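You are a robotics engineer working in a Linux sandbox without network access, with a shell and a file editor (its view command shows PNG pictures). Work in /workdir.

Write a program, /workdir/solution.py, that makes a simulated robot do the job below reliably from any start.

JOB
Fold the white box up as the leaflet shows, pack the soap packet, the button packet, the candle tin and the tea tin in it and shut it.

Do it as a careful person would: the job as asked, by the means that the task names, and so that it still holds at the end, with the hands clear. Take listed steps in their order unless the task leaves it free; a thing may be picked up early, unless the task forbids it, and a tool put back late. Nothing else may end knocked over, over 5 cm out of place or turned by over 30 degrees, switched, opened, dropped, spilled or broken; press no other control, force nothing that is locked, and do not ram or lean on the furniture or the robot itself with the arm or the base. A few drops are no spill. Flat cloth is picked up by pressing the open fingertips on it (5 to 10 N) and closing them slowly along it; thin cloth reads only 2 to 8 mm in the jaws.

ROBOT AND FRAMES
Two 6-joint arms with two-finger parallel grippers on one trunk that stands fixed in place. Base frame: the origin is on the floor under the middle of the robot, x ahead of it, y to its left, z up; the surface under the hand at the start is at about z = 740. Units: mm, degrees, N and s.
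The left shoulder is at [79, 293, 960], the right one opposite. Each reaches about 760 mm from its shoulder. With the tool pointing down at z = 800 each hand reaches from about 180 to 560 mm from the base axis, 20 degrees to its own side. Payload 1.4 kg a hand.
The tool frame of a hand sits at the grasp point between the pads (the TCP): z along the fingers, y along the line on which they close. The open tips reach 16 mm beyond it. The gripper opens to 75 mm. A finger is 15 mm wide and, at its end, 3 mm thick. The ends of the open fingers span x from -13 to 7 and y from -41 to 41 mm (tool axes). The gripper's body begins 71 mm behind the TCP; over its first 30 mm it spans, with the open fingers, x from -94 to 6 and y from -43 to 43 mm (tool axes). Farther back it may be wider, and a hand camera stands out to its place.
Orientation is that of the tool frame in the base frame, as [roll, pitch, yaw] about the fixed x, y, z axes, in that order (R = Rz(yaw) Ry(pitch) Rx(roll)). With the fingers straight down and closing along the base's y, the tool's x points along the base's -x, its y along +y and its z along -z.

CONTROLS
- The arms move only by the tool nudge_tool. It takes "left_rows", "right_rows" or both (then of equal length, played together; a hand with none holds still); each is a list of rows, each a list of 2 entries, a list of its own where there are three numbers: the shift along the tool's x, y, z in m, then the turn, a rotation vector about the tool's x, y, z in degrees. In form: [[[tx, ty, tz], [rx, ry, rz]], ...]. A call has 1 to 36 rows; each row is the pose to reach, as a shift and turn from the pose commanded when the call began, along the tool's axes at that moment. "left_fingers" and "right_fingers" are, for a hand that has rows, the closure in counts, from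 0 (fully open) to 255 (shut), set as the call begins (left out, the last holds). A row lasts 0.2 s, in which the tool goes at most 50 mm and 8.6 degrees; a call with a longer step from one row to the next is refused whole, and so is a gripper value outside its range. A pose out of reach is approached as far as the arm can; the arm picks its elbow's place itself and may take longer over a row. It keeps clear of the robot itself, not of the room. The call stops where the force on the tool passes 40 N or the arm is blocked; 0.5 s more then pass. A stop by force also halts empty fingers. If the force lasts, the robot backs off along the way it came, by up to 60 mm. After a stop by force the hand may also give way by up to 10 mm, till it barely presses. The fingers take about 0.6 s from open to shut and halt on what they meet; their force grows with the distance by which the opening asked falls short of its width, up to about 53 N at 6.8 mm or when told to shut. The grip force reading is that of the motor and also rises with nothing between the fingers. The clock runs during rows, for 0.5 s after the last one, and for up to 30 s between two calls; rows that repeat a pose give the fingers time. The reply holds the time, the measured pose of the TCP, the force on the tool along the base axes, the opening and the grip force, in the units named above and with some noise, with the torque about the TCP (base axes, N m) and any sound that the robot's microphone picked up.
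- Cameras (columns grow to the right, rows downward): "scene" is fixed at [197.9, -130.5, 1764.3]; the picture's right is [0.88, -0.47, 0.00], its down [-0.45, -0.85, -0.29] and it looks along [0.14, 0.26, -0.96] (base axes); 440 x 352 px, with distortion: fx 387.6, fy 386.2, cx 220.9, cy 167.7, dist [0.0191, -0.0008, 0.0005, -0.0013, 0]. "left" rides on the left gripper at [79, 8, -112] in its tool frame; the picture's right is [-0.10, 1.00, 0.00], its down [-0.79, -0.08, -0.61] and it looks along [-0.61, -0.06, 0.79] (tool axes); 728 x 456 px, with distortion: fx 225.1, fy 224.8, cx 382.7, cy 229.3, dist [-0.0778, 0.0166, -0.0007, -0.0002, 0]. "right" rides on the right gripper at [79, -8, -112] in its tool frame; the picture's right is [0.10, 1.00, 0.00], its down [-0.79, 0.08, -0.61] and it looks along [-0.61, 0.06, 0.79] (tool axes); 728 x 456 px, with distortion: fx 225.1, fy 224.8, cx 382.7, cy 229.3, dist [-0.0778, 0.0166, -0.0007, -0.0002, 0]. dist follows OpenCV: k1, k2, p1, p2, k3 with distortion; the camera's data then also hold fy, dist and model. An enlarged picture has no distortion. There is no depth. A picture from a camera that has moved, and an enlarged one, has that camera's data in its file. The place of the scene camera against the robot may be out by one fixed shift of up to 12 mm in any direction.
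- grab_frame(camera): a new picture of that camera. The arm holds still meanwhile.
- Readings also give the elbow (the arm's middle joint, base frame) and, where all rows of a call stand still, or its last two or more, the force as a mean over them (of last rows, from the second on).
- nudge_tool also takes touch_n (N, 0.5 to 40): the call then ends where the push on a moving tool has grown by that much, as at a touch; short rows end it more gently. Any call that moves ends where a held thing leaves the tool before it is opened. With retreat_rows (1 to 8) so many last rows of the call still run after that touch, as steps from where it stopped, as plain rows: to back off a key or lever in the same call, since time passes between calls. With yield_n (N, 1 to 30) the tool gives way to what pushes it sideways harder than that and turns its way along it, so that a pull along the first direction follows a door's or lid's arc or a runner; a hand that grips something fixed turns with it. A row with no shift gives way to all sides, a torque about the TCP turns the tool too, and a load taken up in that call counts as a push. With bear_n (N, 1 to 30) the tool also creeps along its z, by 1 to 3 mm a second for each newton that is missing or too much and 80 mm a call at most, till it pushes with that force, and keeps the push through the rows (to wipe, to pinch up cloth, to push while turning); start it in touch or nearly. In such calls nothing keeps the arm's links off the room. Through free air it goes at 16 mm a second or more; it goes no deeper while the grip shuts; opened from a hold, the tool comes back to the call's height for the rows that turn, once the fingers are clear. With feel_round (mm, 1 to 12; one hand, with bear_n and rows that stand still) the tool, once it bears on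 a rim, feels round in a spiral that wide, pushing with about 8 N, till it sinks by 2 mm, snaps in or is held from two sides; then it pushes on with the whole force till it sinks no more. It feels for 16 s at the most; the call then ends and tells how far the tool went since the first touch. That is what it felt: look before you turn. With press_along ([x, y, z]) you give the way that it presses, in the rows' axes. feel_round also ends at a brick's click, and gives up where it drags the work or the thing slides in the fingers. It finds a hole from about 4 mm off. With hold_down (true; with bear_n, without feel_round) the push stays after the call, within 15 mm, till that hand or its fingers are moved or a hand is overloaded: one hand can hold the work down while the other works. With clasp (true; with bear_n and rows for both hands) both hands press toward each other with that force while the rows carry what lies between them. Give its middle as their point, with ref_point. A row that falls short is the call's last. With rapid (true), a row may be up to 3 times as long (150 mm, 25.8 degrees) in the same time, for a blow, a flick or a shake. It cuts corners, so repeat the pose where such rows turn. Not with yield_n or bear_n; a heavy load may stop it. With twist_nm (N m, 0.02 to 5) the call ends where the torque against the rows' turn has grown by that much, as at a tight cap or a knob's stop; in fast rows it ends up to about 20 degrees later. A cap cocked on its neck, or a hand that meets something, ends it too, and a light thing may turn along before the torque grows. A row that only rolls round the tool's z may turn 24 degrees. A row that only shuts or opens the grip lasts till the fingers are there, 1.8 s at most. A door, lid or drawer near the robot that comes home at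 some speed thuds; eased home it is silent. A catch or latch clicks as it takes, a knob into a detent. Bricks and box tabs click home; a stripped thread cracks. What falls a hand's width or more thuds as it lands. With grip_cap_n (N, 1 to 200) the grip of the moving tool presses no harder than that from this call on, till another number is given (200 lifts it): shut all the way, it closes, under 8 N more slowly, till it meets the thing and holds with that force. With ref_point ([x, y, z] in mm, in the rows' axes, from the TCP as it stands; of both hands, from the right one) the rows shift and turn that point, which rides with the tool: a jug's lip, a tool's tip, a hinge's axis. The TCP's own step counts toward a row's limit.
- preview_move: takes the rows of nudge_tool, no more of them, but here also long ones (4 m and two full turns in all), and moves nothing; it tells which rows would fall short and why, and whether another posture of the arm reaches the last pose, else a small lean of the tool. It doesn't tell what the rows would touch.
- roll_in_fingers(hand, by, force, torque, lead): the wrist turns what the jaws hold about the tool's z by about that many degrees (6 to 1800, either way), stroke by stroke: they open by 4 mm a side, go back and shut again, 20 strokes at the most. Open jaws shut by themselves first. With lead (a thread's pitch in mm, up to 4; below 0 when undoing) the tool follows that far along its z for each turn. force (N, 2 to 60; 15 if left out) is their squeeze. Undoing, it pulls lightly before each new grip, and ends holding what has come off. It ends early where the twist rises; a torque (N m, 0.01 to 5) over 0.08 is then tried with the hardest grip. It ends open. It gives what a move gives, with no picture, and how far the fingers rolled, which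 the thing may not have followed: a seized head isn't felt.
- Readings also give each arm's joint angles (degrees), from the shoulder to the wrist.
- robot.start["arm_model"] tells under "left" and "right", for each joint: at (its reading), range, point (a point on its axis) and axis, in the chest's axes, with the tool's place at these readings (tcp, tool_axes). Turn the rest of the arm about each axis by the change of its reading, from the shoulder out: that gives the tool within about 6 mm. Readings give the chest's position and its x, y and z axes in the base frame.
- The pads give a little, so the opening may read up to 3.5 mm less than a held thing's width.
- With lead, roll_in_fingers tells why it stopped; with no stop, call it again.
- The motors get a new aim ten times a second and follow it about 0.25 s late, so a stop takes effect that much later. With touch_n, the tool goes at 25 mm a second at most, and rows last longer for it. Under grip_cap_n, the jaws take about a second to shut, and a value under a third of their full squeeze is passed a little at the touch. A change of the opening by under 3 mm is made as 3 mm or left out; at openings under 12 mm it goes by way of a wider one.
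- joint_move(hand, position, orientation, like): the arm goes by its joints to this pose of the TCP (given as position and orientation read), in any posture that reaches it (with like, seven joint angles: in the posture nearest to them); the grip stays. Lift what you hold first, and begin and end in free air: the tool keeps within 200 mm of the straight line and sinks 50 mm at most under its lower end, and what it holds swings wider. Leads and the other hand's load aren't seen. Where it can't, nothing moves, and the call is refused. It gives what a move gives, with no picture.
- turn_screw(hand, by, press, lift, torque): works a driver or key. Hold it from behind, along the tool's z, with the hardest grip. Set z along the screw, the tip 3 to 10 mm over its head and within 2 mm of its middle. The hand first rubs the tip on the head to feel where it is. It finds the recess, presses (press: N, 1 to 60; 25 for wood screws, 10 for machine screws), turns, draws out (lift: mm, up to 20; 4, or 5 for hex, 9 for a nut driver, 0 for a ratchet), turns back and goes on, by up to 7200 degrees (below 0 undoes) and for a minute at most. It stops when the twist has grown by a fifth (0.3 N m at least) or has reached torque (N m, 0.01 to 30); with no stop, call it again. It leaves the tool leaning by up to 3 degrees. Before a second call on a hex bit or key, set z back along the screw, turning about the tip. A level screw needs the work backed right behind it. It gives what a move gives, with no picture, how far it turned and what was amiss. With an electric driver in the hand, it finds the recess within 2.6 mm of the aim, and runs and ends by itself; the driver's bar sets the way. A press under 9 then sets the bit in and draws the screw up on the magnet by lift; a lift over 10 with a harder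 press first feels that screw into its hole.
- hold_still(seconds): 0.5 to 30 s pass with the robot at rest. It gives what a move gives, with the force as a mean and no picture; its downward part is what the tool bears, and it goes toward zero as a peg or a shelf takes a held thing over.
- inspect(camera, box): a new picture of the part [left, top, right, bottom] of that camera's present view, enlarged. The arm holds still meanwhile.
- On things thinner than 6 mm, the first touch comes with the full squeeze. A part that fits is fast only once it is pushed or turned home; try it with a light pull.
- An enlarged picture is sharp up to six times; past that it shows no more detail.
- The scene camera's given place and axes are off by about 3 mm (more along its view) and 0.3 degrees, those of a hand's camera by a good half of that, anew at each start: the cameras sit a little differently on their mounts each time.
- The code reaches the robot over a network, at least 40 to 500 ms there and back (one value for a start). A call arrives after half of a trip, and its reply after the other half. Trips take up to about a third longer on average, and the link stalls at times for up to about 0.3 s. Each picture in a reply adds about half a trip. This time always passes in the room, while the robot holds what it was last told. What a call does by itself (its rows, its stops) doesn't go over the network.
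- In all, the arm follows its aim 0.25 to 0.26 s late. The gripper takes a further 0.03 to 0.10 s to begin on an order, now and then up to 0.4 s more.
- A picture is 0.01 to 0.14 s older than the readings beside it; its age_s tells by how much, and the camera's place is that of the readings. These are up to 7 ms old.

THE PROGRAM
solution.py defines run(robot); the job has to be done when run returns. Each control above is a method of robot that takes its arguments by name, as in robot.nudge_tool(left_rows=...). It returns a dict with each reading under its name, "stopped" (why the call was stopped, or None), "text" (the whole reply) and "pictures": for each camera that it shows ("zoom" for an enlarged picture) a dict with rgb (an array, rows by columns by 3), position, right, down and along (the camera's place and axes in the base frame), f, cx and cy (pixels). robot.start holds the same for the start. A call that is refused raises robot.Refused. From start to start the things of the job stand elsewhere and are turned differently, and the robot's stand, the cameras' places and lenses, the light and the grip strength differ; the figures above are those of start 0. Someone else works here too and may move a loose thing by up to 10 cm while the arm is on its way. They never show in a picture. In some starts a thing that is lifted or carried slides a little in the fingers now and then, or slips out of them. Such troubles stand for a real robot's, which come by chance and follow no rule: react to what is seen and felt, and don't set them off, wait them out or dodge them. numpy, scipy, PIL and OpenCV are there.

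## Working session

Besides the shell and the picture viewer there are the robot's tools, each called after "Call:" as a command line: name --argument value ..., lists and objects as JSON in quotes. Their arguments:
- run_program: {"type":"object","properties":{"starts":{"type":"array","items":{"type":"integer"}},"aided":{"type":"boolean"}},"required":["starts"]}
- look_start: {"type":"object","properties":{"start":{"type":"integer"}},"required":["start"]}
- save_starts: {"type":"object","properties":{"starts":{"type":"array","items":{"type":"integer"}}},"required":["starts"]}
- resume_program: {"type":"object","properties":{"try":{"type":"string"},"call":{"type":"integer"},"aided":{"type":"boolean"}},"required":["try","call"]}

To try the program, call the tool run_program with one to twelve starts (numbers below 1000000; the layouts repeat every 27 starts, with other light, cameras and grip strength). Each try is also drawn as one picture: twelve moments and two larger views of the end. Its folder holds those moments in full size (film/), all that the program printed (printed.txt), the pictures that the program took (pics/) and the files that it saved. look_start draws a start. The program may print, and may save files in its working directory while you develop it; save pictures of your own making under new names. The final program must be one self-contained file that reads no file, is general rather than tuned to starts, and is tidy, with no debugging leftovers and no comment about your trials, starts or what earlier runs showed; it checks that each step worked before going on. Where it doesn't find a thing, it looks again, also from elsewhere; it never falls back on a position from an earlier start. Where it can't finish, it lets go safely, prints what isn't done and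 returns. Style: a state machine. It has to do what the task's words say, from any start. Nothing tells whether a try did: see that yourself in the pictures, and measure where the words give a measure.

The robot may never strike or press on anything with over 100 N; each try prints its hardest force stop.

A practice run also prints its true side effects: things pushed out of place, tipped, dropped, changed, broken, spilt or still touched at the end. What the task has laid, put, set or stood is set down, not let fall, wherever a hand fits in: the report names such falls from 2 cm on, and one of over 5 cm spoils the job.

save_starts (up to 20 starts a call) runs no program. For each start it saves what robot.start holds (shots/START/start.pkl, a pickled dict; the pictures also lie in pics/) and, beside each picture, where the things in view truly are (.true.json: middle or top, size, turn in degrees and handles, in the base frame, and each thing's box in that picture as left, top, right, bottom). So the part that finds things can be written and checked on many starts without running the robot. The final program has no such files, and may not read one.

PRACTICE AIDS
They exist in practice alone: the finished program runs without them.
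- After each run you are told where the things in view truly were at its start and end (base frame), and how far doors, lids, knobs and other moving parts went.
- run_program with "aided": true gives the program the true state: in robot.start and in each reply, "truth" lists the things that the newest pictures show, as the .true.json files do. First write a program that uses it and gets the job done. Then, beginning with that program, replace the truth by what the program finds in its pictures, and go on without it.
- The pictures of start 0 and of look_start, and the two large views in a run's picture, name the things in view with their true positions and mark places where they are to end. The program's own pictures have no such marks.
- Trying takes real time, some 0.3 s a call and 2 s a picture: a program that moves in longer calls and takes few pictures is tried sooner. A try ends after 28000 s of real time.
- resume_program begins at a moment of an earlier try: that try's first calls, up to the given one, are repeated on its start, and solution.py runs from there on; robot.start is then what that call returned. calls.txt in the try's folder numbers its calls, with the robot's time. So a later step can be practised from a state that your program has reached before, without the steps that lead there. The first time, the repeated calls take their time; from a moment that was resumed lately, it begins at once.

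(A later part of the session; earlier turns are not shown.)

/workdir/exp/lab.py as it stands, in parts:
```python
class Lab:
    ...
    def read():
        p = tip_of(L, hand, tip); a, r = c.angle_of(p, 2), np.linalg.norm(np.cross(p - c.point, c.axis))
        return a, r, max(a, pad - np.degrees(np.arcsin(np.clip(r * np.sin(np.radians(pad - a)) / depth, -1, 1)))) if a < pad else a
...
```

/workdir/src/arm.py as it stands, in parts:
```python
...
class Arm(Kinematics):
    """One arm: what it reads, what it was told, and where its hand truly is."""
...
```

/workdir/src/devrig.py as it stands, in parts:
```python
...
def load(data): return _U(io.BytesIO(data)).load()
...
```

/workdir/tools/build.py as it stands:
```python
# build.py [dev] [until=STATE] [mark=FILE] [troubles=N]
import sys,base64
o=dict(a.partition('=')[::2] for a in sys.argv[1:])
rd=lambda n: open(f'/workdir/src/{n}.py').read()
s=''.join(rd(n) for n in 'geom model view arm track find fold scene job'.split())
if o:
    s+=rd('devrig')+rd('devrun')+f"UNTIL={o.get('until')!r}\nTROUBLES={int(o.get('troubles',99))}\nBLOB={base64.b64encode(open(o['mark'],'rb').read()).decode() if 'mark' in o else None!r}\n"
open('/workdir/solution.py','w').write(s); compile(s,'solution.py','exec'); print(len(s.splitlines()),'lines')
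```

```bash
cd /workdir && cp solution.py old/final_077.py && sed -n 1,300p src/fold.py
```

```text
# ---------------------------------------------------------------- handling the box

ROOT_PUSH = np.array([-2.2, 0, -4.5])       # on the lid's root: holds the back wall upright and does not slide the tray


def tool(p, lean=(0, 0), yaw=0.0, tip=TIP):
    """Hand pose with a point of the tool at p; lean moves the wrist toward +x and +y by so many degrees."""
    R = turn([-lean[1], lean[0], 0]) @ turn([0, 0, yaw]) @ DOWN
    return pose(np.asarray(p, float) - R @ np.asarray(tip, float), R)


def raised(T, height):
    return pose(height * Z) @ T


class Crease:
    """A crease in the box frame, with its panel's direction and the way that it goes at any angle."""

    def __init__(self, box, name):
        parent, point, axis, _ = PANELS[name]
        frame = inverse(box.place) @ box.frames()[parent]
        self.point, self.axis = apply(frame, [*point, CARD / 2]), frame[:3, :3] @ axis
        self.up = frame[:3, 2]
        self.out = np.cross(self.up, self.axis)
        self.depth = ((OUTLINES[name] - point) @ np.cross(Z, axis)[:2]).max()

    def along(self, angle):
        return turn(self.axis * angle) @ self.out

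    def onward(self, angle):
        return turn(self.axis * angle) @ self.up

    def at(self, angle, radius, behind=2.0):
        """A point so far behind the panel's outer face."""
        return self.point + radius * self.along(angle) - (CARD / 2 + behind) * self.onward(angle)

    def polar(self, point, behind=2.0):
        """Angle and radius at which a point lies behind the panel."""
        x, y = (point - self.point) @ self.out, (point - self.point) @ self.up
        radius = np.hypot(x, y)
        return (np.degrees(np.arctan2(y, x) + np.arcsin(min(1.0, (CARD / 2 + behind) / radius))) + 90) % 360 - 90, radius


class Finger:
    """A point of a hand to touch the box with, and the hand's axes in the box frame."""

    def __init__(self, hand, axes, tip=TIP):
        self.hand, self.axes, self.tip = hand, axes, np.asarray(tip, float)

    def at(self, point):
        return pose(np.asarray(point, float) - self.axes @ self.tip, self.axes)


class Hands:
    """Ways to handle the box. Points, poses and forces are in the box frame."""

    def __init__(self, rig, tracker):
        self.rig, self.tracker, self.arms = rig, tracker, rig.arms

    @property
    def box(self):
        return self.tracker.box

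    def upright(self, hand, outward, forward=0.0, yaw=0.0, tip=TIP):
        """A hand that leans to the side of its own arm, and away from the robot, by so many degrees."""
        return Finger(hand, self.box.place[:3, :3].T @ tool(np.zeros(3), (forward, SIDE[hand] * outward), yaw)[:3, :3], tip)

    def facing(self, hand, crease, lean, gap, which=1):
        """A hand that closes across a crease and leans outward: the end of its outer (1) or inner (-1) finger."""
        flip = np.sign((self.box.place[:3, :3] @ crease.out)[1])
        axes = turn(-crease.axis * lean) @ np.array([np.cross(flip * crease.out, -Z), flip * crease.out, -Z]).T
        return Finger(hand, axes, [1.5, which * flip * (gap / 2 + 1.5), 14.5])

    def where(self, finger):
        return apply(inverse(self.box.place) @ self.arms[finger.hand].place, finger.tip)

    def force(self, finger):
        return self.box.place[:3, :3].T @ self.arms[finger.hand].push(finger.tip)

    def go(self, paths, pushes=None, **options):
        place = self.box.place
        self.rig.move({hand: [place @ T for T in path] for hand, path in paths.items()},
                      pushes={hand: (np.array(forces, float) @ place[:3, :3].T, tip)
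                              for hand, (forces, tip) in (pushes or {}).items()}, **options)

    def lead(self, finger, points, gap=None, **options):
        """Move a finger through free air."""
        self.go({finger.hand: [finger.at(p) for p in points]}, gaps=None if gap is None else {finger.hand: gap}, **options)

    def push(self, finger, points, forces, speed=40.0, dwell=1, **options):
        """Move a finger through points while it pushes, with one force or with one for each point."""
        self.lead(finger, points, pushes={finger.hand: (forces, finger.tip)}, speed=speed, dwell=dwell, **options)

    def hover(self, finger, point, gap, high=55.0, low=10.0, **options):
        """Come down to just above a point; gives the place to aim at, which makes up for the arm's trailing."""
        self.lead(finger, [point + high * Z, point + low * Z], gap, dwell=1, **options)
        return point + np.clip(point - self.where(finger), -6, 6) * [1, 1, 0]

    def hold(self, finger, point, force, gap=0):
        """Press the fingertips on a point, and leave them pressing."""
        point = np.array(point, float)
        aim = self.hover(finger, point, gap, high=max(68 - point[2], 45), grip_cap_n=200)
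        self.push(finger, [aim - 2.5 * Z], -1.0 * Z, speed=30)
        self.push(finger, [point], -force * Z)

    def lift_off(self, hand, height=70.0):
        aim = self.arms[hand].aim
        self.rig.move({hand: [aim, raised(aim, height)]})

    def withdraw(self, hand):
        """If a hand is low, let go of what it may hold, and draw it back along its fingers and up."""
        arm = self.arms[hand]
        if apply(arm.place, TIP)[2] < TABLE + 110:
            if arm.gap > 0.8:
                self.rig.grip(hand, 75)
            back = arm.aim @ pose(-30 * Z)
            self.rig.move({hand: [back, raised(back, 35)]}, speed=60)

    def wall_grip(self, side, u, yaw):
        """The pose in which a hand grips a standing side wall from above."""
        lean = np.cos(np.radians(self.box.angles[side + ' side']))
        return tool((u, SIDE[side] * (96.5 + 30 * lean), 27), (0, 0), yaw)

    def grab(self, hand, grip):
        self.go({hand: [raised(grip, 58), raised(grip, 41)]}, gaps={hand: 40}, grip_cap_n=200)
        self.go({hand: [grip]}, speed=80, dwell=1)
        if not 1.0 < self.rig.grip(hand, 0, 30) < 11.0:
            raise Failure('the side wall is not between the fingers')

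    def let_go(self, hand):
        self.rig.grip(hand, 36)
        self.lift_off(hand, 48)

    def drag(self, places):
        """Slide the flat blank through some places, with two fingertips pressed on it."""
        across, fingers, spots, paths, pushes = 120 * places[len(places) // 2][1, :3], {}, {}, {}, {}
        for hand, arm in self.arms.items():
            spots[hand] = 20 * X + SIDE[hand] * across
            track = np.array([apply(place, spots[hand]) for place in places])
            lean = first(lean for lean in product(range(0, -40, -6), [0])
                         if arm.reaches([tool(p, lean) for p in (track[0] + 70 * Z, track[-1] + 70 * Z)]))
            fingers[hand], paths[hand] = self.upright(hand, 0, lean[0]), [tool(p, lean) for p in track]
            pushes[hand] = np.array([2.4 * unit(way) - 6.0 * Z for way in np.gradient(track, axis=0) + 1e-6]), TIP
        self.go({hand: [finger.at(spots[hand] + w * Z) for w in (62, 10)] for hand, finger in fingers.items()},
                gaps=dict.fromkeys(HANDS, 0), grip_cap_n=200)
        for force in (1.0, 6.0):
            self.rig.move({hand: paths[hand][0] for hand in HANDS}, speed=30, dwell=1, pushes=dict.fromkeys(HANDS, (-force * Z, TIP)))
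        self.tracker.box = Box(places[-1], self.box.angles)
        self.rig.move(paths, speed=50, dwell=1, pushes=pushes)
        lags = {hand: (paths[hand][-1] - arm.place)[:3, 3] * [1, 1, 0] for hand, arm in self.arms.items()}
        self.rig.move({hand: pose(lags[hand]) @ paths[hand][-1] for hand in HANDS}, speed=50, dwell=1,
                      pushes={hand: (forces[-1], TIP) for hand, (forces, _) in pushes.items()})
        ends = {hand: paths[hand][-1] for hand in HANDS}
        self.rig.move(ends, pushes=dict.fromkeys(HANDS, (-6.0 * Z, TIP)))
        self.rig.move({hand: [T, raised(T, 62)] for hand, T in ends.items()})

    def wall_to_grip(self, places):
        """The hand and its grip on a side wall that take the tray through the most of these places, and how many."""
        for count in range(len(places), 1, -1):
            for hand, side, u, yaw in product(('right', 'left'), ('right', 'left'), (20, -15), (0, 180)):
                grip = self.wall_grip(side, u + (15 if yaw else -15), yaw)
                way = [place @ grip for place in places[:count]]
                if self.arms[hand].reaches([raised(way[0], 58), *way, raised(way[-1], 48)]):
                    return hand, grip, count
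        raise Failure('no hand reaches a side wall')

    def shift(self, hand, grip, places):
        """Take the tray by a side wall and slide it through some places."""
        self.grab(hand, grip)
        self.tracker.box = Box(places[-1], self.box.angles)
        self.rig.move({hand: [place @ grip for place in places]}, speed=70, spin=30, dwell=1)
        self.let_go(hand)

    def pry(self, hand, name, goal, press, squeeze, slide=0.0):
        """Start a crease that lies flat: one finger stands behind it, the other squeezes the panel's edge and tilts it up."""
        crease, wide = Crease(self.box, name), 74.0
        level = self.facing(hand, crease, 0, wide, -1)
        inner = np.sign(level.tip[1])

        def standing(gap, tilt):
            return Finger(hand, turn(crease.axis * tilt) @ level.axes, [1.5, inner * (gap / 2 + 1), 16])

        def bear(poses, force, gap, **options):
            self.go({hand: poses}, pushes={hand: (force, standing(gap, 0).tip)}, **({'dwell': 1} | options))

        down, inward, flat = -press * Z, -6.0 * crease.out, -3.0
        foot = crease.point + slide * crease.axis + (crease.depth + 3.5 - wide) * crease.out + CARD / 2 * Z
        aim = self.hover(standing(wide, flat), foot, wide, grip_cap_n=squeeze)
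        bear([standing(wide, flat).at(aim - 3 * Z)], -1.0 * Z, 0, speed=30)
        ready = [standing(wide - 4, flat).at(foot)]
        bear(ready, down, 0.8 * wide, speed=30)
        bear(ready, down + inward, 0.8 * wide, speed=30)
        bear(ready, down + inward, 0.8 * wide, gaps={hand: wide - 22}, grip_cap_n=squeeze, dwell=3)
        gap, tilt = self.arms[hand].gap, flat
        foot[:2] = self.where(standing(gap, 0))[:2]
        if gap > wide - 12:
            angles = np.radians(np.linspace(0, goal, 5)[1:])
            across, height = gap + 1 - crease.depth * (1 - np.cos(angles)), crease.depth * np.sin(angles) - CARD
            tilts = np.degrees(np.arctan2(height, across))
            arc = [standing(span - 1, tilt).at(foot) for span, tilt in zip(np.hypot(across, height), tilts)]
            bear(arc, down + inward, 1.2 * gap, spin=14, dwell=2)
            bear(arc[-1:], down, 1.2 * gap, dwell=0)
            tilt = tilts[-1]
        bear([standing(wide, tilt).at(foot)], down, wide, gaps={hand: 75})
        self.go({hand: [standing(wide, tilt).at(foot), standing(wide, 0).at(foot + 55 * Z)]})

    def swing(self, finger, crease, goal, radius, force=2.0):
        """Push a panel round its crease with the force that it is felt to need; gives the angle that it came to."""
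        pad = np.degrees(np.arctan2(-finger.axes[2, 2], -finger.axes[:, 2] @ crease.out))

        def felt():
            """Where the fingertip is, and the panel's angle, whose edge may rest higher up on the pad."""
            angle, reach = crease.polar(self.where(finger))
            ahead = np.degrees(np.arcsin(np.clip(reach * np.sin(np.radians(pad - angle)) / crease.depth, -1, 1)))
            return angle, reach, max(angle, pad - ahead) if angle < pad else angle

        (angle, reach, panel), stalls = felt(), 0
        while angle < goal - 3 and stalls < 6:
            ends = np.linspace(angle, min(goal, angle + 14), 3)[1:]
            pull = np.clip(0.2 * (radius - reach), -2, 2) - 1.5 * (panel < 30)
            self.push(finger, [crease.at(a, radius) for a in ends],
                      [force * crease.onward(a) + pull * crease.along(a) for a in ends + panel - angle], speed=50)
            before, (angle, reach, panel) = angle, felt()
            force = np.clip(self.force(finger) @ crease.onward(panel), 0, 8)
            stalls += (angle < before + 1.5) * (2 if force > 7 else 1)
        return angle

    def fold(self, hand, name, goal, radius, wait, slide=0.0):
        """Slide a finger under a panel whose crease was started, and fold it over. The box has to be held."""
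        crease = Crease(self.box, name)
        crease.point += slide * crease.axis
        finger = self.facing(hand, crease, 40, 34)
        start = crease.point + (crease.depth + 10) * crease.out
        self.lead(finger, [start + 60 * Z, start + 10 * Z], 34, grip_cap_n=200)
        self.push(finger, [start], -1.0 * Z, speed=30)
        self.push(finger, [start + 1.5 * Z - 16 * crease.out], -2.0 * crease.out - 0.7 * Z, speed=20)
        angle = self.swing(finger, crease, goal, radius)
        if wait and angle > goal - 20:
            self.rig.wait(wait)
        free = max(0.6 * angle - 27, 5)
        away = crease.at(free, radius, 12) + (16 * crease.out if angle < 45 else 0)
        self.lead(finger, [crease.at(a, radius) for a in np.linspace(angle, free, 6)] + [away, away + 55 * Z], speed=80)

    def round_ear(self, finger, name, thickness, radius, goal):
        """Push an ear round with a finger that reaches so far to each side of its tip; gives the way back out."""
        crease, begin = Crease(self.box, name), min(self.box.angles[name], 80)
        up, arm = np.sign(crease.axis[2]) * crease.axis, self.arms[finger.hand]
        section = np.array([[x, y, z] for x, z in ((5.5, 0), (5.5, -15), (-20, -15)) for y in thickness]) @ finger.axes.T
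        nearest = NEAREST + (arm.place - arm.reading)[0, 3]

        def behind(angle, clear=0.0):
            normal, along = crease.onward(angle), crease.along(angle)
            corner = section[np.argmax(section @ (normal - 0.01 * along))]
            reach = max(radius, 35 / np.sin(np.radians(max(angle, 90)))) - 0.5 * corner @ along
            point = crease.point + 1.5 * up + reach * along - (CARD / 2 + corner @ normal + clear) * normal
            return point + max(nearest - self.box.point(*point)[0], 0) * self.box.place[0, :3]

        self.rig.move({}, gaps={finger.hand: 2 * abs(finger.tip[1])}, grip_cap_n=200, dwell=3)
        self.lead(finger, [behind(begin, 16) + 50 * up])
        self.lead(finger, [behind(begin, 16)], speed=80, dwell=1)
        angles = np.linspace(begin, goal, 10)
        self.push(finger, [behind(a) for a in angles], [2.0 * crease.onward(a) for a in angles], speed=50)
        way = [behind(a) for a in np.linspace(goal, 68, 5)]
        return way + [behind(68, 8), behind(68, 8) + 50 * up]

    def fold_front_ear(self, hand, name, goal):
        """Fold a front ear in with the shut fingers, their sloping edge turned away from its crease. The box has to be held."""
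        s = SIDE[hand]
        finger = Finger(hand, turn([-24 * s, 13, 0]) @ np.array([s * Y, s * X, -Z]).T)
        self.lead(finger, self.round_ear(finger, name, (-6, 6), 35, goal), speed=80)

    def fold_back_ear(self, hand, name, goal, wait):
        """Push a back ear round with one finger, then pinch it toward its side wall. The box has to be held."""
        crease, s, wide = Crease(self.box, name), SIDE[hand], 56.0
        up, gap = np.sign(crease.axis[2]) * crease.axis, CARD + 41.5 * np.sin(np.radians(goal)) - 0.8
        finger = Finger(hand, np.array([-X, np.cross(up, X), -up]).T, [1.5, -s * wide / 2, 16])
        self.round_ear(finger, name, (0, -6 * s), 42, 128)
        pinch, wall = Finger(hand, finger.axes), crease.point + 1.5 * up - 36 * crease.out
        self.lead(pinch, [wall + (gap - CARD) / 2 * crease.up], gap, dwell=3)
        self.rig.wait(wait)
        # Wide open, the fingers leave the ear room to swing back between them.
        self.lead(pinch, [wall + 21 * crease.up], 75, speed=30, dwell=2)
        self.lead(pinch, [wall + 21 * crease.up + 50 * up], speed=80)

    def slip_under(self, finger, crease, gap, radii, lifter, grip, height):
        """Tilt the box by a side wall, slide a finger under a panel that lies flat, and set the box down again."""
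        outside, edge, under = (crease.point + radius * crease.out for radius in (radii[0], crease.depth + 12, radii[1]))
        self.lead(finger, [outside + 90 * Z], gap, grip_cap_n=200)
        self.grab(lifter, grip)
        self.go({lifter: [raised(grip, height)]}, dwell=1)
        self.lead(finger, [outside + 10 * Z])
        self.lead(finger, [edge + 2 * Z, under + 2.5 * Z], speed=40, dwell=1)
        self.go({lifter: [raised(grip, 3)]}, speed=50, dwell=1)
        self.let_go(lifter)

    def inner_wall(self, front, rim, inner, radius, behind=1.5):
        return Crease(self.box.folded({'front': front, 'rim': rim}), 'inner').at(inner, radius, behind)
```

View /workdir/runs/078_start316/film.png

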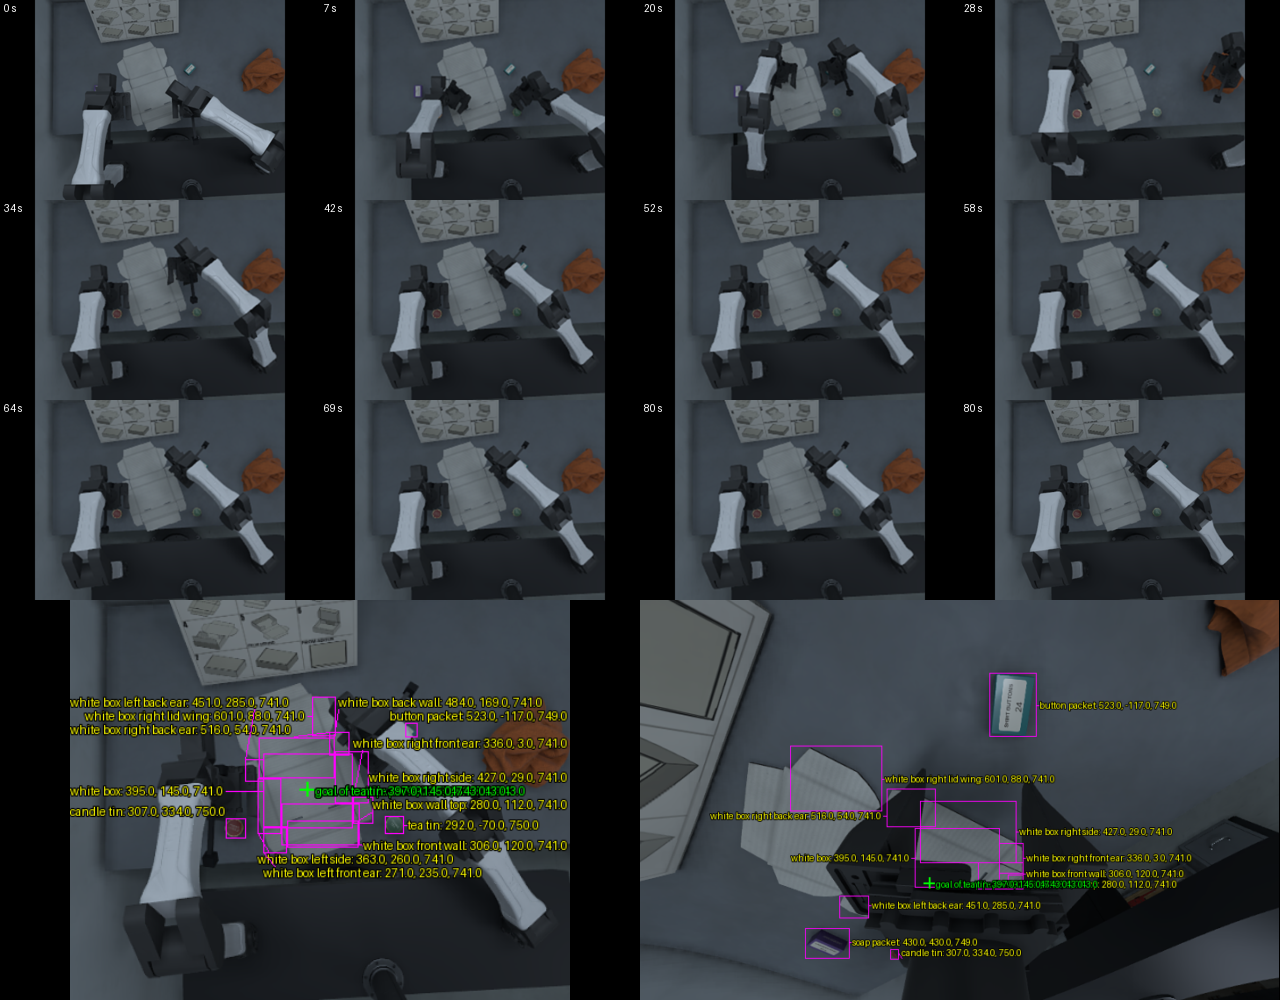

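```bash
cd /workdir && grep -n "class Kinematics" -A 75 src/model.py; sed -n '36,62p' runs/078_start316/calls.txt | cut -c1-100; cat > solution.py <<'EOF'
def run(robot):
    for hand in ('left', 'right'):
        print(hand, robot.start[hand + '_position'], robot.start[hand + '_orientation'], robot.start[hand + '_joint angles'])
EOF
cat tools/dry.py
```

```text
36 35.9 s nudge_tool
37 36.0 s grab_frame
38 36.5 s preview_move
39 41.5 s nudge_tool
40 41.6 s grab_frame
41 42.0 s preview_move
42 42.8 s nudge_tool
43 42.9 s preview_move
44 44.3 s nudge_tool
45 44.4 s preview_move
46 46.2 s nudge_tool
47 47.0 s joint_move
48 47.8 s joint_move
49 47.9 s preview_move
50 48.8 s nudge_tool
51 48.9 s preview_move
52 50.3 s nudge_tool
53 51.1 s joint_move
54 51.9 s joint_move
55 52.0 s preview_move
56 52.8 s nudge_tool
57 52.9 s preview_move
58 54.3 s nudge_tool
59 55.1 s joint_move
60 55.9 s joint_move
61 56.0 s preview_move
62 56.8 s nudge_tool
# dry run without physics: reach, clearance, hand to hand distance.   dry.py start:E ...
exec(open('/workdir/tools/dev.py').read())
import warnings,traceback; warnings.simplefilter('ignore')
from scipy.spatial.distance import cdist
W={}
def where():
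    return '/'.join(f.name for f in traceback.extract_stack() if f.filename=='lib' and f.name not in ('run','go','lead','push','move'))
def cloud(a,q):
    T,pts,_=a.chain(q); P=[]
    for part in gripper_parts(a.gap)+bracket_parts():
        t=np.linspace(0,1,3)[:,None,None,None]; P.append((part[:,None]*t+part[None]*(1-t)).reshape(-1,3)[::3])
    return apply(T,np.concatenate(P)),pts
def fmove(self,paths,speed=150.,spin=38.,gaps=None,dwell=0,pushes=None,**o):
    paths={h:p if isinstance(p,list) else [p] for h,p in paths.items()}
    for h,g in (gaps or {}).items(): paths.setdefault(h,[self.arms[h].aim]); self.arms[h].gap=max(g,3) if g!=52 else 68
    plan=self.plan(paths,speed,spin,pushes or {}); w=where(); self.rows=getattr(self,'rows',0)+len(next(iter(plan.values())))+dwell+3
    for k in range(0,len(next(iter(plan.values()))),3):
        Q={h:plan[h][-1-k][0] if h in plan else a.q for h,a in self.arms.items()}
        (A,ja),(B,jb)=[cloud(self.arms[h],Q[h]) for h in HANDS]
        d=min(cdist(A,B).min(),cdist(ja[3:5],jb[3:5]).min()-90)
        if d<18: W[w,'hands']=min(W.get((w,'hands'),99),d)
        low=min(A[:,2].min(),B[:,2].min())-TABLE
        if low<-9: W[w,'low']=min(W.get((w,'low'),99),low)
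    for h,qs in plan.items():
        a=self.arms[h]; c=min(a.clearance(q+st) for q,st in qs); room=min(min((q+st-a.low).min(),(a.high-q-st).min()) for q,st in qs)
        prev=a.told
        for q,st in qs:
            T=a.chain(q+st)[0]; d=difference(T,prev); prev=T
            if np.linalg.norm(d[:3])>49 or np.linalg.norm(d[3:])>8.5: W[w,'step']=np.linalg.norm(d[3:])
        if c<-8: W[w,h+' body']=min(W.get((w,h+' body'),99),c)
        if room<4: W[w,h+' room']=min(W.get((w,h+' room'),99),room)
        a.played(qs); a.q=qs[-1][0]; a.slack*=0
Rig.move=fmove; Rig.wait=lambda *a:None; Rig.settle=lambda s:None; Rig.picture=lambda s,h:None
def grip(s,h,gap,force=200):
    s.arms[h].gap=gap if gap else 3 if force>20 else 41; return s.arms[h].gap
Rig.grip=grip; Rig.jaws=lambda s,h:s.arms[h].gap
Tracker.follow=lambda *a:1.0; Thing.shows_within=lambda s,*a:99*s.packed
def after(name,f):
    g=getattr(Hands,name)
    def h(s,*a,**k):
        try: g(s,*a,**k)
        except Failure as e:
            W[name,str(e)]=0
        s.tracker.box=s.box.folded(f(s,*a))
    setattr(Hands,name,h)
after('pry',lambda s,h,n:{n:6}); after('fold',lambda s,h,n:{n:57 if n=='flap' else 95 if 'wing' in n else 80}); after('fold_back_ear',lambda s,h,n,*a:{n:88}); after('fold_front_ear',lambda s,h,n,*a:{n:70})
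after('raise_front',lambda s:{'front':48,'rim':36}); after('roll_inner_wall',lambda s:TRAY); after('raise_lid',lambda s:{'back':37}); after('shut',lambda s:{'back':80,'lid':75}); after('press_lid',lambda s:SHUT)
after('press_rim',lambda s,*a:setattr(s.rig,'heard','click click') or {})
class R: pass
for arg in sys.argv[1:]:
    s,E=map(int,arg.split(':')); W.clear()
    r=R(); r.start=st=pickle.load(open(f'shots/{s}/start.pkl','rb')); job=Job(r); sc=job.scene
    T={t['name']:t for c in ('scene','left','right') for t in json.load(open(f'shots/{s}/pics/000_{c}.true.json'))['things']}
    V=sc.views; sc.tints=sc.tracker.tints={v.hand:table_tint(v) for v in V}; sc.tracker.box=true_box(T.values())
    for t in sc.things: t.place,t.yaw=np.r_[T[t.name]['centre'][:2],740.],T[t.name]['yaw']
    sc.table=Table(V,sc.tints,sc.box,sc.things); E0=sc.table.front; sc.table.front,sc.table.back=E,E+495; sc.table.seen[:]=True; sc.table.taken&=MAP[...,1]<-300
    sc.tracker.view=lambda h,p:V[0]; sc.notice=lambda v:sc.things
    moves=[]; put=job.porter.put; job.porter.put=lambda f:(moves.append(f"{job.porter.load[1].name[:4]}{job.porter.load[1].place[:2].round().astype(int)}>{f[:2,3].round().astype(int)}") if not (job.state=='pack' and abs(f[1,3])<150) else 0,put(f))
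    job.state='sides'; job.back_off=lambda:None
    try:
        while job.state!='done': job.state=getattr(job,job.state)()
    except Failure as e: print('FAIL',job.state,e,'/'.join(f.name for f in traceback.extract_tb(e.__traceback__)))
    print(arg,'E0',E0,f'{job.rig.rows/5:.0f}s',len(moves),[v for k,v in job.tries.items() if k.startswith('bring')])
    for k,v in W.items(): print('    ',*k,round(v))
```

Call:
resume_program --try "078_start316" --call 48

```text
start 316: the program ran to its end; ended at 48 s after 0 calls; force stops 0; side effects: none; picture: runs/079_start316/film.png
truly, at the start (base frame, mm): white box middle [395.0, 145.0, 741.0], turned -74.0 degrees; soap packet middle [430.0, 430.0, 749.0], turned 178.0 degrees; white box inside top [397.0, 145.0, 743.0], turned -74.0 degrees; button packet middle [519.0, -52.0, 749.0], turned -47.0 degrees; candle tin middle [307.0, 334.0, 750.0], turned -110.0 degrees; tea tin middle [292.0, -70.0, 750.0], turned -144.0 degrees; white box right front ear middle [336.0, 3.0, 741.0], turned to -0.0 degrees (shut 90.0, open 0.0); white box inner wall middle [254.0, 105.0, 741.0], turned to -0.0 degrees (shut 90.0, open 0.0); white box wall top middle [280.0, 112.0, 741.0], turned to -0.0 degrees (shut 90.0, open 0.0); white box front wall middle [306.0, 120.0, 741.0], turned to -0.0 degrees (shut 90.0, open 0.0); white box left front ear middle [271.0, 235.0, 741.0], turned to -0.0 degrees (shut 90.0, open 0.0); white box left side middle [363.0, 260.0, 741.0], turned to 0.0 degrees (shut 90.0, open 0.0); white box right side middle [427.0, 29.0, 741.0], turned to 0.0 degrees (shut 90.0, open 0.0); white box left back ear middle [451.0, 285.0, 741.0], turned to 0.0 degrees (shut 90.0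, open 0.0); white box right back ear middle [516.0, 54.0, 741.0], turned to 0.0 degrees (shut 90.0, open 0.0); white box back wall middle [484.0, 169.0, 741.0], turned to -0.0 degrees (shut 90.0, open 0.0)
truly, at the end (base frame, mm): white box middle [395.0, 145.0, 741.0], turned -74.0 degrees; soap packet middle [430.0, 430.0, 749.0], turned 178.0 degrees; white box inside top [397.0, 145.0, 743.0], turned -74.0 degrees; button packet middle [523.0, -117.0, 749.0], turned -46.0 degrees; candle tin middle [307.0, 334.0, 750.0], turned -110.0 degrees; tea tin middle [292.0, -70.0, 750.0], turned -144.0 degrees; white box right back ear middle [516.0, 54.0, 741.0], turned to 0.0 degrees (shut 90.0, open 0.0); white box right side middle [427.0, 29.0, 741.0], turned to 0.0 degrees (shut 90.0, open 0.0); white box left side middle [363.0, 260.0, 741.0], turned to 0.0 degrees (shut 90.0, open 0.0); white box left front ear middle [271.0, 235.0, 741.0], turned to -0.0 degrees (shut 90.0, open 0.0); white box right lid wing middle [601.0, 88.0, 741.0], turned to 0.0 degrees (shut 90.0, open 0.0); white box right front ear middle [336.0, 3.0, 741.0], turned to -0.0 degrees (shut 90.0, open 0.0); white box left back ear middle [451.0, 285.0, 741.0], turned to 0.0 degrees (shut 90.0, open 0.0); white box front wall middle [306.0, 120.0, 741.0], turned to -0.0 degrees (shut 90.0, open 0.0); white box back wall middle [484.0, 169.0, 741.0], turned to -0.0 degrees (shut 90.0, open 0.0); white box wall top middle [280.0, 112.0, 741.0], turned to -0.0 degrees (shut 90.0, open 0.0)
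truly, parts that move: white box right front ear turns from 90 (shut) to 0 (open) degrees: -0 at the start, -0 to -0 on the way, -0 at the end; white box inner wall turns from 90 (shut) to 0 (open) degrees: -0 at the start, -0 to -0 on the way, -0 at the end; white box wall top turns from 90 (shut) to 0 (open) degrees: -0 at the start, -0 to -0 on the way, -0 at the end; white box front wall turns from 90 (shut) to 0 (open) degrees: -0 at the start, -0 to -0 on the way, -0 at the end; white box left front ear turns from 90 (shut) to 0 (open) degrees: -0 at the start, -0 to -0 on the way, -0 at the end; white box left side turns from 90 (shut) to 0 (open) degrees: 0 at the start, 0 to 0 on the way, 0 at the end; white box right side turns from 90 (shut) to 0 (open) degrees: 0 at the start, 0 to 0 on the way, 0 at the end; white box left back ear turns from 90 (shut) to 0 (open) degrees: 0 at the start, 0 to 0 on the way, 0 at the end
left [325.0, 290.0, 915.1] [-169.1, 1.4, 178.8] [-3.9, 9.2, 0.0, 109.9, 60.4, 79.0, -5.2]
right [513.1, -47.6, 850.2] [178.5, -10.1, -46.1] [37.2, 64.2, 0.0, 38.5, 77.7, 100.2, -96.6]
```

```bash
cd /workdir && python3 tools/build.py && grep -n "class Kinematics" -A 70 solution.py; python3 - <<'EOF'
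exec(open('/workdir/tools/dev.py').read())
st=pickle.load(open('shots/0/start.pkl','rb')); a=Arm(st,'right'); print(a.low,a.high,a.used,a.points)
EOF
```

```text
1997 lines
82:class Kinematics:
83-    """The six joints of one arm."""
84-
85-    def __init__(self, start, hand):
86-        model = start['arm_model'][hand]
87-        self.used = [i for i, axis in enumerate(model['axis']) if np.any(axis)]
88-        chest = pose(np.round(start['chest position']), np.array(start['chest axes']).T)
89-        self.at = np.array(model['at'])[self.used]
90-        self.low, self.high = np.array(model['range'])[self.used].T
91-        self.points = apply(chest, np.array(model['point'])[self.used])
92-        self.axes = np.array([unit(chest[:3, :3] @ model['axis'][i]) for i in self.used])
93-        self.tool = chest @ pose(model['tcp'], Rotation.from_matrix(np.array(model['tool_axes']).T).as_matrix())
94-
95-    def chain(self, q):
96-        """Tool pose, and point and axis of every joint."""
97-        T, points, axes = np.eye(4), [], []
98-        for point, axis, angle in zip(self.points, self.axes, q - self.at):
99-            points.append(apply(T, point))
100-            axes.append(T[:3, :3] @ axis)
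101-            T = T @ about(point, axis * angle)
102-        return T @ self.tool, np.array(points), np.array(axes)
103-
104-    def jacobian(self, q):
105-        """Tool pose, and its shift (mm) and turn (degrees) for a degree of each joint."""
106-        T, points, axes = self.chain(q)
107-        return T, np.vstack([np.radians(np.cross(axes, T[:3, 3] - points)).T, axes.T])
108-
109-    def solve(self, goal, q):
110-        """Joint angles for a pose, found from q on, and the room (degrees) left to the nearest joint's end."""
111-        q = np.array(q, float)
112-        weight = np.array([1, 1, 1, 3, 3, 3.0])
113-        for _ in range(40):
114-            T, J = self.jacobian(q)
115-            error = difference(goal, T) * weight
116-            if np.abs(error).max() < 0.02:
117-                return q, min((q - self.low).min(), (self.high - q).min())
118-            J = J * weight[:, None]
119-            step = np.linalg.solve(J.T @ J + 0.01 * np.eye(6), J.T @ error)
120-            q += step * min(1.0, 20.0 / np.abs(step).max())
121-        return q, -99.0
122-
123-
124-CUBE = np.array([(x, y, z) for x in (-1, 1) for y in (-1, 1) for z in (-1, 1)], float)
125-
126-
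127-# ---------------------------------------------------------------- the box
128-# Box frame: origin under the middle of the floor, u toward the lid, v to the left, w up.
129-
130-CARD = 2.8
131-
132-
133-def _both(half):
134-    return half + [(u, -v) for u, v in reversed(half)]
135-
136-
137-def _panels():
138-    """name: (parent, point on the crease, its axis, outline on the flat blank)."""
139-    panels = {
140-        'floor': (None, (0, 0), Z, _both([(69, 96.5), (-69.2, 96.5)])),
141-        'front': ('floor', (-69.2, 0), Y, _both([(-69.2, 97), (-75, 98.4), (-116.2, 98.4)])),
142-        'rim': ('front', (-116.2, 0), Y, _both([(-116.2, 94.4), (-123, 94)])),
143-        'inner': ('rim', (-123, 0), Y, _both([(-123, 94), (-168.7, 91), (-168.7, 69.5), (-171.6, 67.5),
144-                                              (-171.6, 37.5), (-168.7, 35.5)])),
145-        'back': ('floor', (69, 0), -Y, _both([(116.2, 97), (69, 97)])),
146-        'lid': ('back', (116.2, 0), -Y, _both([(244.3, 93.3), (116.2, 93.3)])),
147-        'flap': ('lid', (244.3, 0), -Y, _both([(284.1, 75.9), (244.3, 87.6)])),
148-    }
149-    for hand in HANDS:
150-        s = SIDE[hand]
151-        for name, parent, point, axis, outline in (
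152-                ('side', 'floor', (0, 96.5), s * X, [(66.2, 96.5), (66.2, 143.8), (-66.2, 143.8), (-66.2, 96.5)]),
[-148.  -88.    2.  -88.    2. -118.] [173. 118. 175.  88. 178. 118.] [0, 1, 3, 4, 5, 6] [[  60.  -300.   919.1]
 [  76.7 -289.1  960. ]
 [ 149.9 -241.4 1209.1]
 [ 360.8 -104.  1191.8]
 [ 394.2  -82.3 1117.9]
 [ 361.1 -103.7 1082.5]]
```

```bash
cd /workdir && cat src/devrun.py | head -120; python3 tools/build.py dev until=front troubles=3
```

```text
import time as _time, traceback, functools
DEV = dict(robot=None, job=None, said={}, depth=0)
def log(*a):
    with open('log.txt', 'a') as f: print(f"[{DEV['robot'].n}]", *a, file=f)
def truth_line():
    t = DEV['robot'].truth or []; b = true_place(t); out = ''
    if b: out += f"({b['centre'][0]:.0f},{b['centre'][1]:.0f},{b['yaw']+90:.0f}{',z%d t%d' % (b['centre'][2], b['tilt']) if b['tilt'] or b['centre'][2] > 742 else ''}) "
    old = DEV['said']; new = {k: v for k, v in true_angles(t).items() if abs(v - old.get(k, 0)) > 1.4}; old |= new
    return out + ' '.join(f'{abbr(k)}={v:.0f}' for k, v in sorted(new.items()))
def traced(cls, name, args=True):
    f = getattr(cls, name)
    @functools.wraps(f)
    def g(s, *a, **k):
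        label = name + ' ' + ' '.join(getattr(x, 'name', x) for x in a if isinstance(x, (str, Thing)))
        DEV['depth'] += 1
        try: r = f(s, *a, **k)
        except Failure as e: log('  ' * DEV['depth'] + label, 'FAILED', str(e)[:150], truth_line()); raise
        finally: DEV['depth'] -= 1
        if name != 'hold': log('  ' * (DEV['depth'] + 1) + label, '' if r is None else np.round(r, 1), truth_line())
        return r
    setattr(cls, name, g)
for _n in 'hold drag shift pry swing fold fold_front_ear fold_back_ear slip_under raise_front roll_inner_wall press_rim raise_lid bring_lid_over shut press_lid'.split(): traced(Hands, _n)
for _n in ('pick', 'put'): traced(Porter, _n)
traced(Scene, 'locate')
_move = Rig.move
def move(s, paths, *a, **k):
    try: _move(s, paths, *a, **k)
    finally:
        job = DEV['job']
        if job.box is not None and DEV['depth']:
            I = inverse(job.box.place); b = true_place(DEV['robot'].truth or []); t = true_angles(DEV['robot'].truth or [])
            old = DEV.setdefault('fine', {}); new = {n: v for n, v in t.items() if abs(v - old.get(n, 0)) > 0.9}; old |= new
            tips = {h: (k.get('pushes') or {}).get(h, (0, TIP))[1] for h in set(paths) | set(k.get('gaps') or {})}
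            with open('fine.txt', 'a') as f:
                print(f"[{DEV['robot'].n}]", sys._getframe(1).f_code.co_name[:4], b and (round(b['centre'][0]), round(b['centre'][1]), round(b['yaw'] + 90)), *(f'{abbr(n)}={v:.0f}' for n, v in new.items()),
                      *(f"| {h[0]} {apply(I @ s.arms[h].place, tip)} F {I[:3, :3] @ s.arms[h].push(np.array(tip))} g{s.arms[h].gap:.0f}" for h, tip in tips.items()), (DEV['robot'].last or {}).get('heard') or '',
                      *(f'!{h[0]}{n:.0f}' for h in HANDS for n in [np.linalg.norm((DEV['robot'].last or {}).get(h + '_wrist_force', 0))] if n > 28), file=f)
import sys
Rig.move = move
_follow = Tracker.follow
def follow(s, views, choices, far=False):
    R = DEV['robot']; dump((s, views, choices, far, DEV['truths']), f'look_{R.n}_{int(far)}.pkl')
    share = _follow(s, views, choices, far); t = {}; b = None
    for T in DEV['truths']: t |= true_angles(T or []); b = true_place(T or []) or b
    p = s.box.place; out = f'look{"F" * far} {share:.2f} ({p[0, 3]:.0f},{p[1, 3]:.0f},{turn_of(p)[2]:.0f}) '
    if b: out += f"err({p[0, 3] - b['centre'][0]:.0f},{p[1, 3] - b['centre'][1]:.0f},{wrap(turn_of(p)[2] - b['yaw'] - 90):.0f}) "
    names = {n for c in choices for a in c for n in a}
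    log('    ' + out + ' '.join(f"{abbr(n)}={v:.0f}" + (f'/{t[n]:.0f}' if n in t else '') for n, v in s.box.angles.items()
                                if (n in names and len(names) < 5) or n in names and ' ' not in n or abs(v - t.get(n, v)) > 3.5))
    return share
Tracker.follow = follow
_picture = Rig.picture
def picture(s, hand):
    r = _picture(s, hand); DEV['truths'] = DEV.get('truths', [])[-1:] + [DEV['robot'].truth]; return r
Rig.picture = picture
_Table = Table.__init__
def table(s, *a):
    dump(a, 'table.pkl'); _Table(s, *a); job = DEV['job']; b = true_place(DEV['robot'].truth or []); p = job.box.place
    log('table', s.front, s.back, 'box', p[:2, 3], turn_of(p)[2].round(1), b and (b['centre'][:2], b['yaw'] + 90), [t.place is not None and t.place[:2].round().tolist() for t in job.scene.things],
        [(a.offsets, a.base[:3, 3]) for a in job.rig.arms.values()])
Table.__init__ = table
class Halt(Exception): pass
def staged(name):
    f = getattr(Job, name)
    def g(s):
        views, s.scene.views = s.scene.views, s.scene.views if name == 'survey' else []
        dump((DEV['robot'].n, s), f"mark_{DEV['robot'].n}.pkl"); s.scene.views = views
        log(name.upper(), 't', round((DEV['robot'].last or {}).get('time_s', 0)))
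        if name == UNTIL or sum(s.troubles.values()) > DEV['troubles'] + TROUBLES: raise Halt
        try: return f(s)
        except Failure as e: log('FAILURE', str(e)[:200]); raise
    setattr(Job, name, g)
for _n in Job.STEPS: staged(_n)
def run(robot):
    robot = DEV['robot'] = Counting(robot)
    if BLOB: robot.n, job = load(base64.b64decode(BLOB)); job.rig.robot = robot
    else: job = Job(robot)
    DEV['job'], DEV['troubles'] = job, sum(job.troubles.values())
    try:
        job.run()
        for _ in range(3): job.rig.wait(30)
    except Halt: print('halted at', job.state)
    except Exception: print(traceback.format_exc()[-900:])
_notice = Scene.notice
def notice(s, views, contact=3):
    if len(views) == 1: dump((views, s.things, s.tracker.tints, DEV['robot'].truth), f"seek_{DEV['robot'].n}.pkl")
    return _notice(s, views, contact)
Scene.notice = notice
2132 lines
```

Call:
run_program --starts '[319,317]' --aided true

```text
start 319: the program ran to its end; ended at 430 s after 436 calls; force stops 0; side effects: none; picture: runs/080_start319/film.png
truly, at the start (base frame, mm): white box middle [294.0, -42.0, 741.0], turned -70.0 degrees; soap packet middle [391.0, 289.0, 749.0], turned -54.0 degrees; white box inside top [295.0, -42.0, 743.0], turned -70.0 degrees; button packet middle [218.0, -352.0, 749.0], turned -41.0 degrees; candle tin middle [346.0, 207.0, 750.0], turned -20.0 degrees; tea tin middle [397.0, -235.0, 750.0], turned -39.0 degrees; white box left back ear middle [340.0, 102.0, 741.0], turned to 0.0 degrees (shut 90.0, open 0.0); white box left side middle [253.0, 71.0, 741.0], turned to 0.0 degrees (shut 90.0, open 0.0); white box left lid wing middle [429.0, 124.0, 741.0], turned to 0.0 degrees (shut 90.0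, open 0.0); white box back wall middle [381.0, -10.0, 741.0], turned to -0.0 degrees (shut 90.0, open 0.0); white box right front ear middle [246.0, -187.0, 741.0], turned to -0.0 degrees (shut 90.0, open 0.0); white box right side middle [335.0, -155.0, 741.0], turned to 0.0 degrees (shut 90.0, open 0.0); white box left front ear middle [164.0, 38.0, 741.0], turned to -0.0 degrees (shut 90.0, open 0.0); white box lid middle [463.0, 20.0, 741.0], turned to -0.0 degrees (shut 90.0, open 0.0); white box front wall middle [207.0, -74.0, 741.0], turned to -0.0 degrees (shut 90.0, open 0.0); white box wall top middle [181.0, -83.0, 741.0], turned to -0.0 degrees (shut 90.0, open 0.0)
truly, at the end (base frame, mm): white box middle [304.0, -27.0, 742.0], turned -85.0 degrees; soap packet middle [389.0, 341.0, 749.0], turned -1.0 degrees; white box inside top [305.0, -27.0, 743.0], turned -85.0 degrees; button packet middle [218.0, -352.0, 749.0], turned -41.0 degrees; candle tin middle [294.0, 342.0, 750.0], turned -15.0 degrees; tea tin middle [441.0, -244.0, 750.0], turned -39.0 degrees; white box right side middle [312.0, -127.0, 765.0], turned to 80.8 degrees (shut 90.0, open 0.0); white box back wall middle [396.0, -20.0, 742.0], turned to 0.0 degrees (shut 90.0, open 0.0); white box right back ear middle [404.0, -120.0, 765.0], turned to -0.9 degrees (shut 90.0, open 0.0); white box left back ear middle [362.0, 52.0, 769.0], turned to 92.3 degrees (shut 90.0, open 0.0); white box left front ear middle [211.0, 45.0, 768.0], turned to 45.5 degrees (shut 90.0, open 0.0); white box front wall middle [211.0, -35.0, 742.0], turned to 0.0 degrees (shut 90.0, open 0.0); white box left side middle [295.0, 73.0, 765.0], turned to 80.3 degrees (shut 90.0, open 0.0); white box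 right front ear middle [218.0, -136.0, 765.0], turned to -0.9 degrees (shut 90.0, open 0.0); white box wall top middle [185.0, -37.0, 742.0], turned to 0.0 degrees (shut 90.0, open 0.0); white box lid middle [483.0, -12.0, 742.0], turned to -0.0 degrees (shut 90.0, open 0.0)
truly, parts that move: white box left back ear turns from 90 (shut) to 0 (open) degrees: 0 at the start, -2.1 to 160.1 on the way, 92.3 at the end; white box left side turns from 90 (shut) to 0 (open) degrees: 0 at the start, 0 to 135.4 on the way, 80.3 at the end; white box left lid wing turns from 90 (shut) to 0 (open) degrees: 0 at the start, 0 to 0 on the way, 0 at the end; white box back wall turns from 90 (shut) to 0 (open) degrees: -0 at the start, -0 to -0 on the way, 0 at the end; white box right front ear turns from 90 (shut) to 0 (open) degrees: -0 at the start, -5.1 to -0 on the way, -0.9 at the end; white box right side turns from 90 (shut) to 0 (open) degrees: 0 at the start, 0 to 137 on the way, 80.8 at the end; white box left front ear turns from 90 (shut) to 0 (open) degrees: -0 at the start, -2.1 to 86.6 on the way, 45.5 at the end; white box lid turns from 90 (shut) to 0 (open) degrees: -0 at the start, -0 to -0 on the way, -0 at the end
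Trouble while trying to fold the ears in: left hand would fall short: row 4, 5 (row 4: the arm would meet the robot's body; short by 12.0 mm and 0.0 degrees; no clear posture reaches the last pose from here; it does with the tool turned by [-3.0, 13.0, -6.0] degrees about the base axes)
Trouble while trying to fold the ears in: a hand fell short of its goal
Trouble while trying to fold the ears in: left hand would fall short: row 4, 5 (row 4: the arm would meet the robot's body; short by 14.0 mm and 0.0 degrees; no clear posture reaches the last pose from here; it does with the tool turned by [-3.0, 13.0, -6.0] degrees about the base axes)
Trouble while trying to fold the ears in: left hand would fall short: row 4, 5 (row 4: the arm would meet the robot's body; short by 13.0 mm and 0.0 degrees; no clear posture reaches the last pose from here; it does with the tool turned by [-3.0, 13.0, -6.0] degrees about the base axes)
halted at ears

start 317: the program ran to its end; ended at 504 s after 438 calls; force stops 0; side effects: none; picture: runs/080_start317/film.png
truly, at the start (base frame, mm): white box middle [367.0, -48.0, 741.0], turned -92.0 degrees; soap packet middle [405.0, 237.0, 749.0], turned 151.0 degrees; white box inside top [369.0, -48.0, 743.0], turned -92.0 degrees; button packet middle [279.0, -283.0, 749.0], turned 14.0 degrees; candle tin middle [323.0, 162.0, 750.0], turned -76.0 degrees; tea tin middle [466.0, -270.0, 750.0], turned -94.0 degrees; white box right side middle [363.0, -168.0, 741.0], turned to 0.0 degrees (shut 90.0, open 0.0); white box right front ear middle [268.0, -165.0, 741.0], turned to -0.0 degrees (shut 90.0, open 0.0); white box right back ear middle [455.0, -171.0, 741.0], turned to 0.0 degrees (shut 90.0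, open 0.0); white box left front ear middle [277.0, 75.0, 741.0], turned to -0.0 degrees (shut 90.0, open 0.0); white box front wall middle [275.0, -45.0, 741.0], turned to -0.0 degrees (shut 90.0, open 0.0); white box back wall middle [460.0, -52.0, 741.0], turned to -0.0 degrees (shut 90.0, open 0.0); white box wall top middle [248.0, -44.0, 741.0], turned to -0.0 degrees (shut 90.0, open 0.0); white box left side middle [372.0, 72.0, 741.0], turned to 0.0 degrees (shut 90.0, open 0.0); white box inner wall middle [221.0, -43.0, 741.0], turned to -0.0 degrees (shut 90.0, open 0.0); white box right lid wing middle [546.0, -164.0, 741.0], turned to 0.0 degrees (shut 90.0, open 0.0)
truly, at the end (base frame, mm): white box middle [347.0, -1.0, 742.0], turned -91.0 degrees; soap packet middle [446.0, 331.0, 749.0], turned -178.0 degrees; white box inside top [348.0, -1.0, 743.0], turned -91.0 degrees; button packet middle [272.0, -313.0, 749.0], turned 0.0 degrees; candle tin middle [320.0, 345.0, 750.0], turned -69.0 degrees; tea tin middle [466.0, -270.0, 750.0], turned -94.0 degrees; white box left side middle [348.0, 100.0, 765.0], turned to 80.3 degrees (shut 90.0, open 0.0); white box right side middle [345.0, -102.0, 765.0], turned to 79.7 degrees (shut 90.0, open 0.0); white box left back ear middle [413.0, 72.0, 769.0], turned to 90.1 degrees (shut 90.0, open 0.0); white box right back ear middle [410.0, -77.0, 769.0], turned to 92.6 degrees (shut 90.0, open 0.0); white box left front ear middle [276.0, 73.0, 770.0], turned to 77.2 degrees (shut 90.0, open 0.0); white box right front ear middle [272.0, -73.0, 770.0], turned to 74.4 degrees (shut 90.0, open 0.0); white box back wall middle [439.0, -2.0, 742.0], turned to -0.0 degrees (shut 90.0, open 0.0); white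 box front wall middle [254.0, 1.0, 742.0], turned to 0.0 degrees (shut 90.0, open 0.0); white box right lid wing middle [528.0, -114.0, 742.0], turned to 0.0 degrees (shut 90.0, open 0.0); white box left lid wing middle [532.0, 106.0, 742.0], turned to 0.0 degrees (shut 90.0, open 0.0)
truly, parts that move: white box right side turns from 90 (shut) to 0 (open) degrees: 0 at the start, 0 to 134.9 on the way, 79.7 at the end; white box right front ear turns from 90 (shut) to 0 (open) degrees: -0 at the start, -1.3 to 140.9 on the way, 74.4 at the end; white box right back ear turns from 90 (shut) to 0 (open) degrees: 0 at the start, -1.3 to 160.5 on the way, 92.6 at the end; white box left front ear turns from 90 (shut) to 0 (open) degrees: -0 at the start, -1.8 to 146.7 on the way, 77.2 at the end; white box front wall turns from 90 (shut) to 0 (open) degrees: -0 at the start, -0 to -0 on the way, 0 at the end; white box back wall turns from 90 (shut) to 0 (open) degrees: -0 at the start, -0 to -0 on the way, -0 at the end; white box wall top turns from 90 (shut) to 0 (open) degrees: -0 at the start, -0 to -0 on the way, -0 at the end; white box left side turns from 90 (shut) to 0 (open) degrees: 0 at the start, 0 to 135.2 on the way, 80.3 at the end
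halted at front
```

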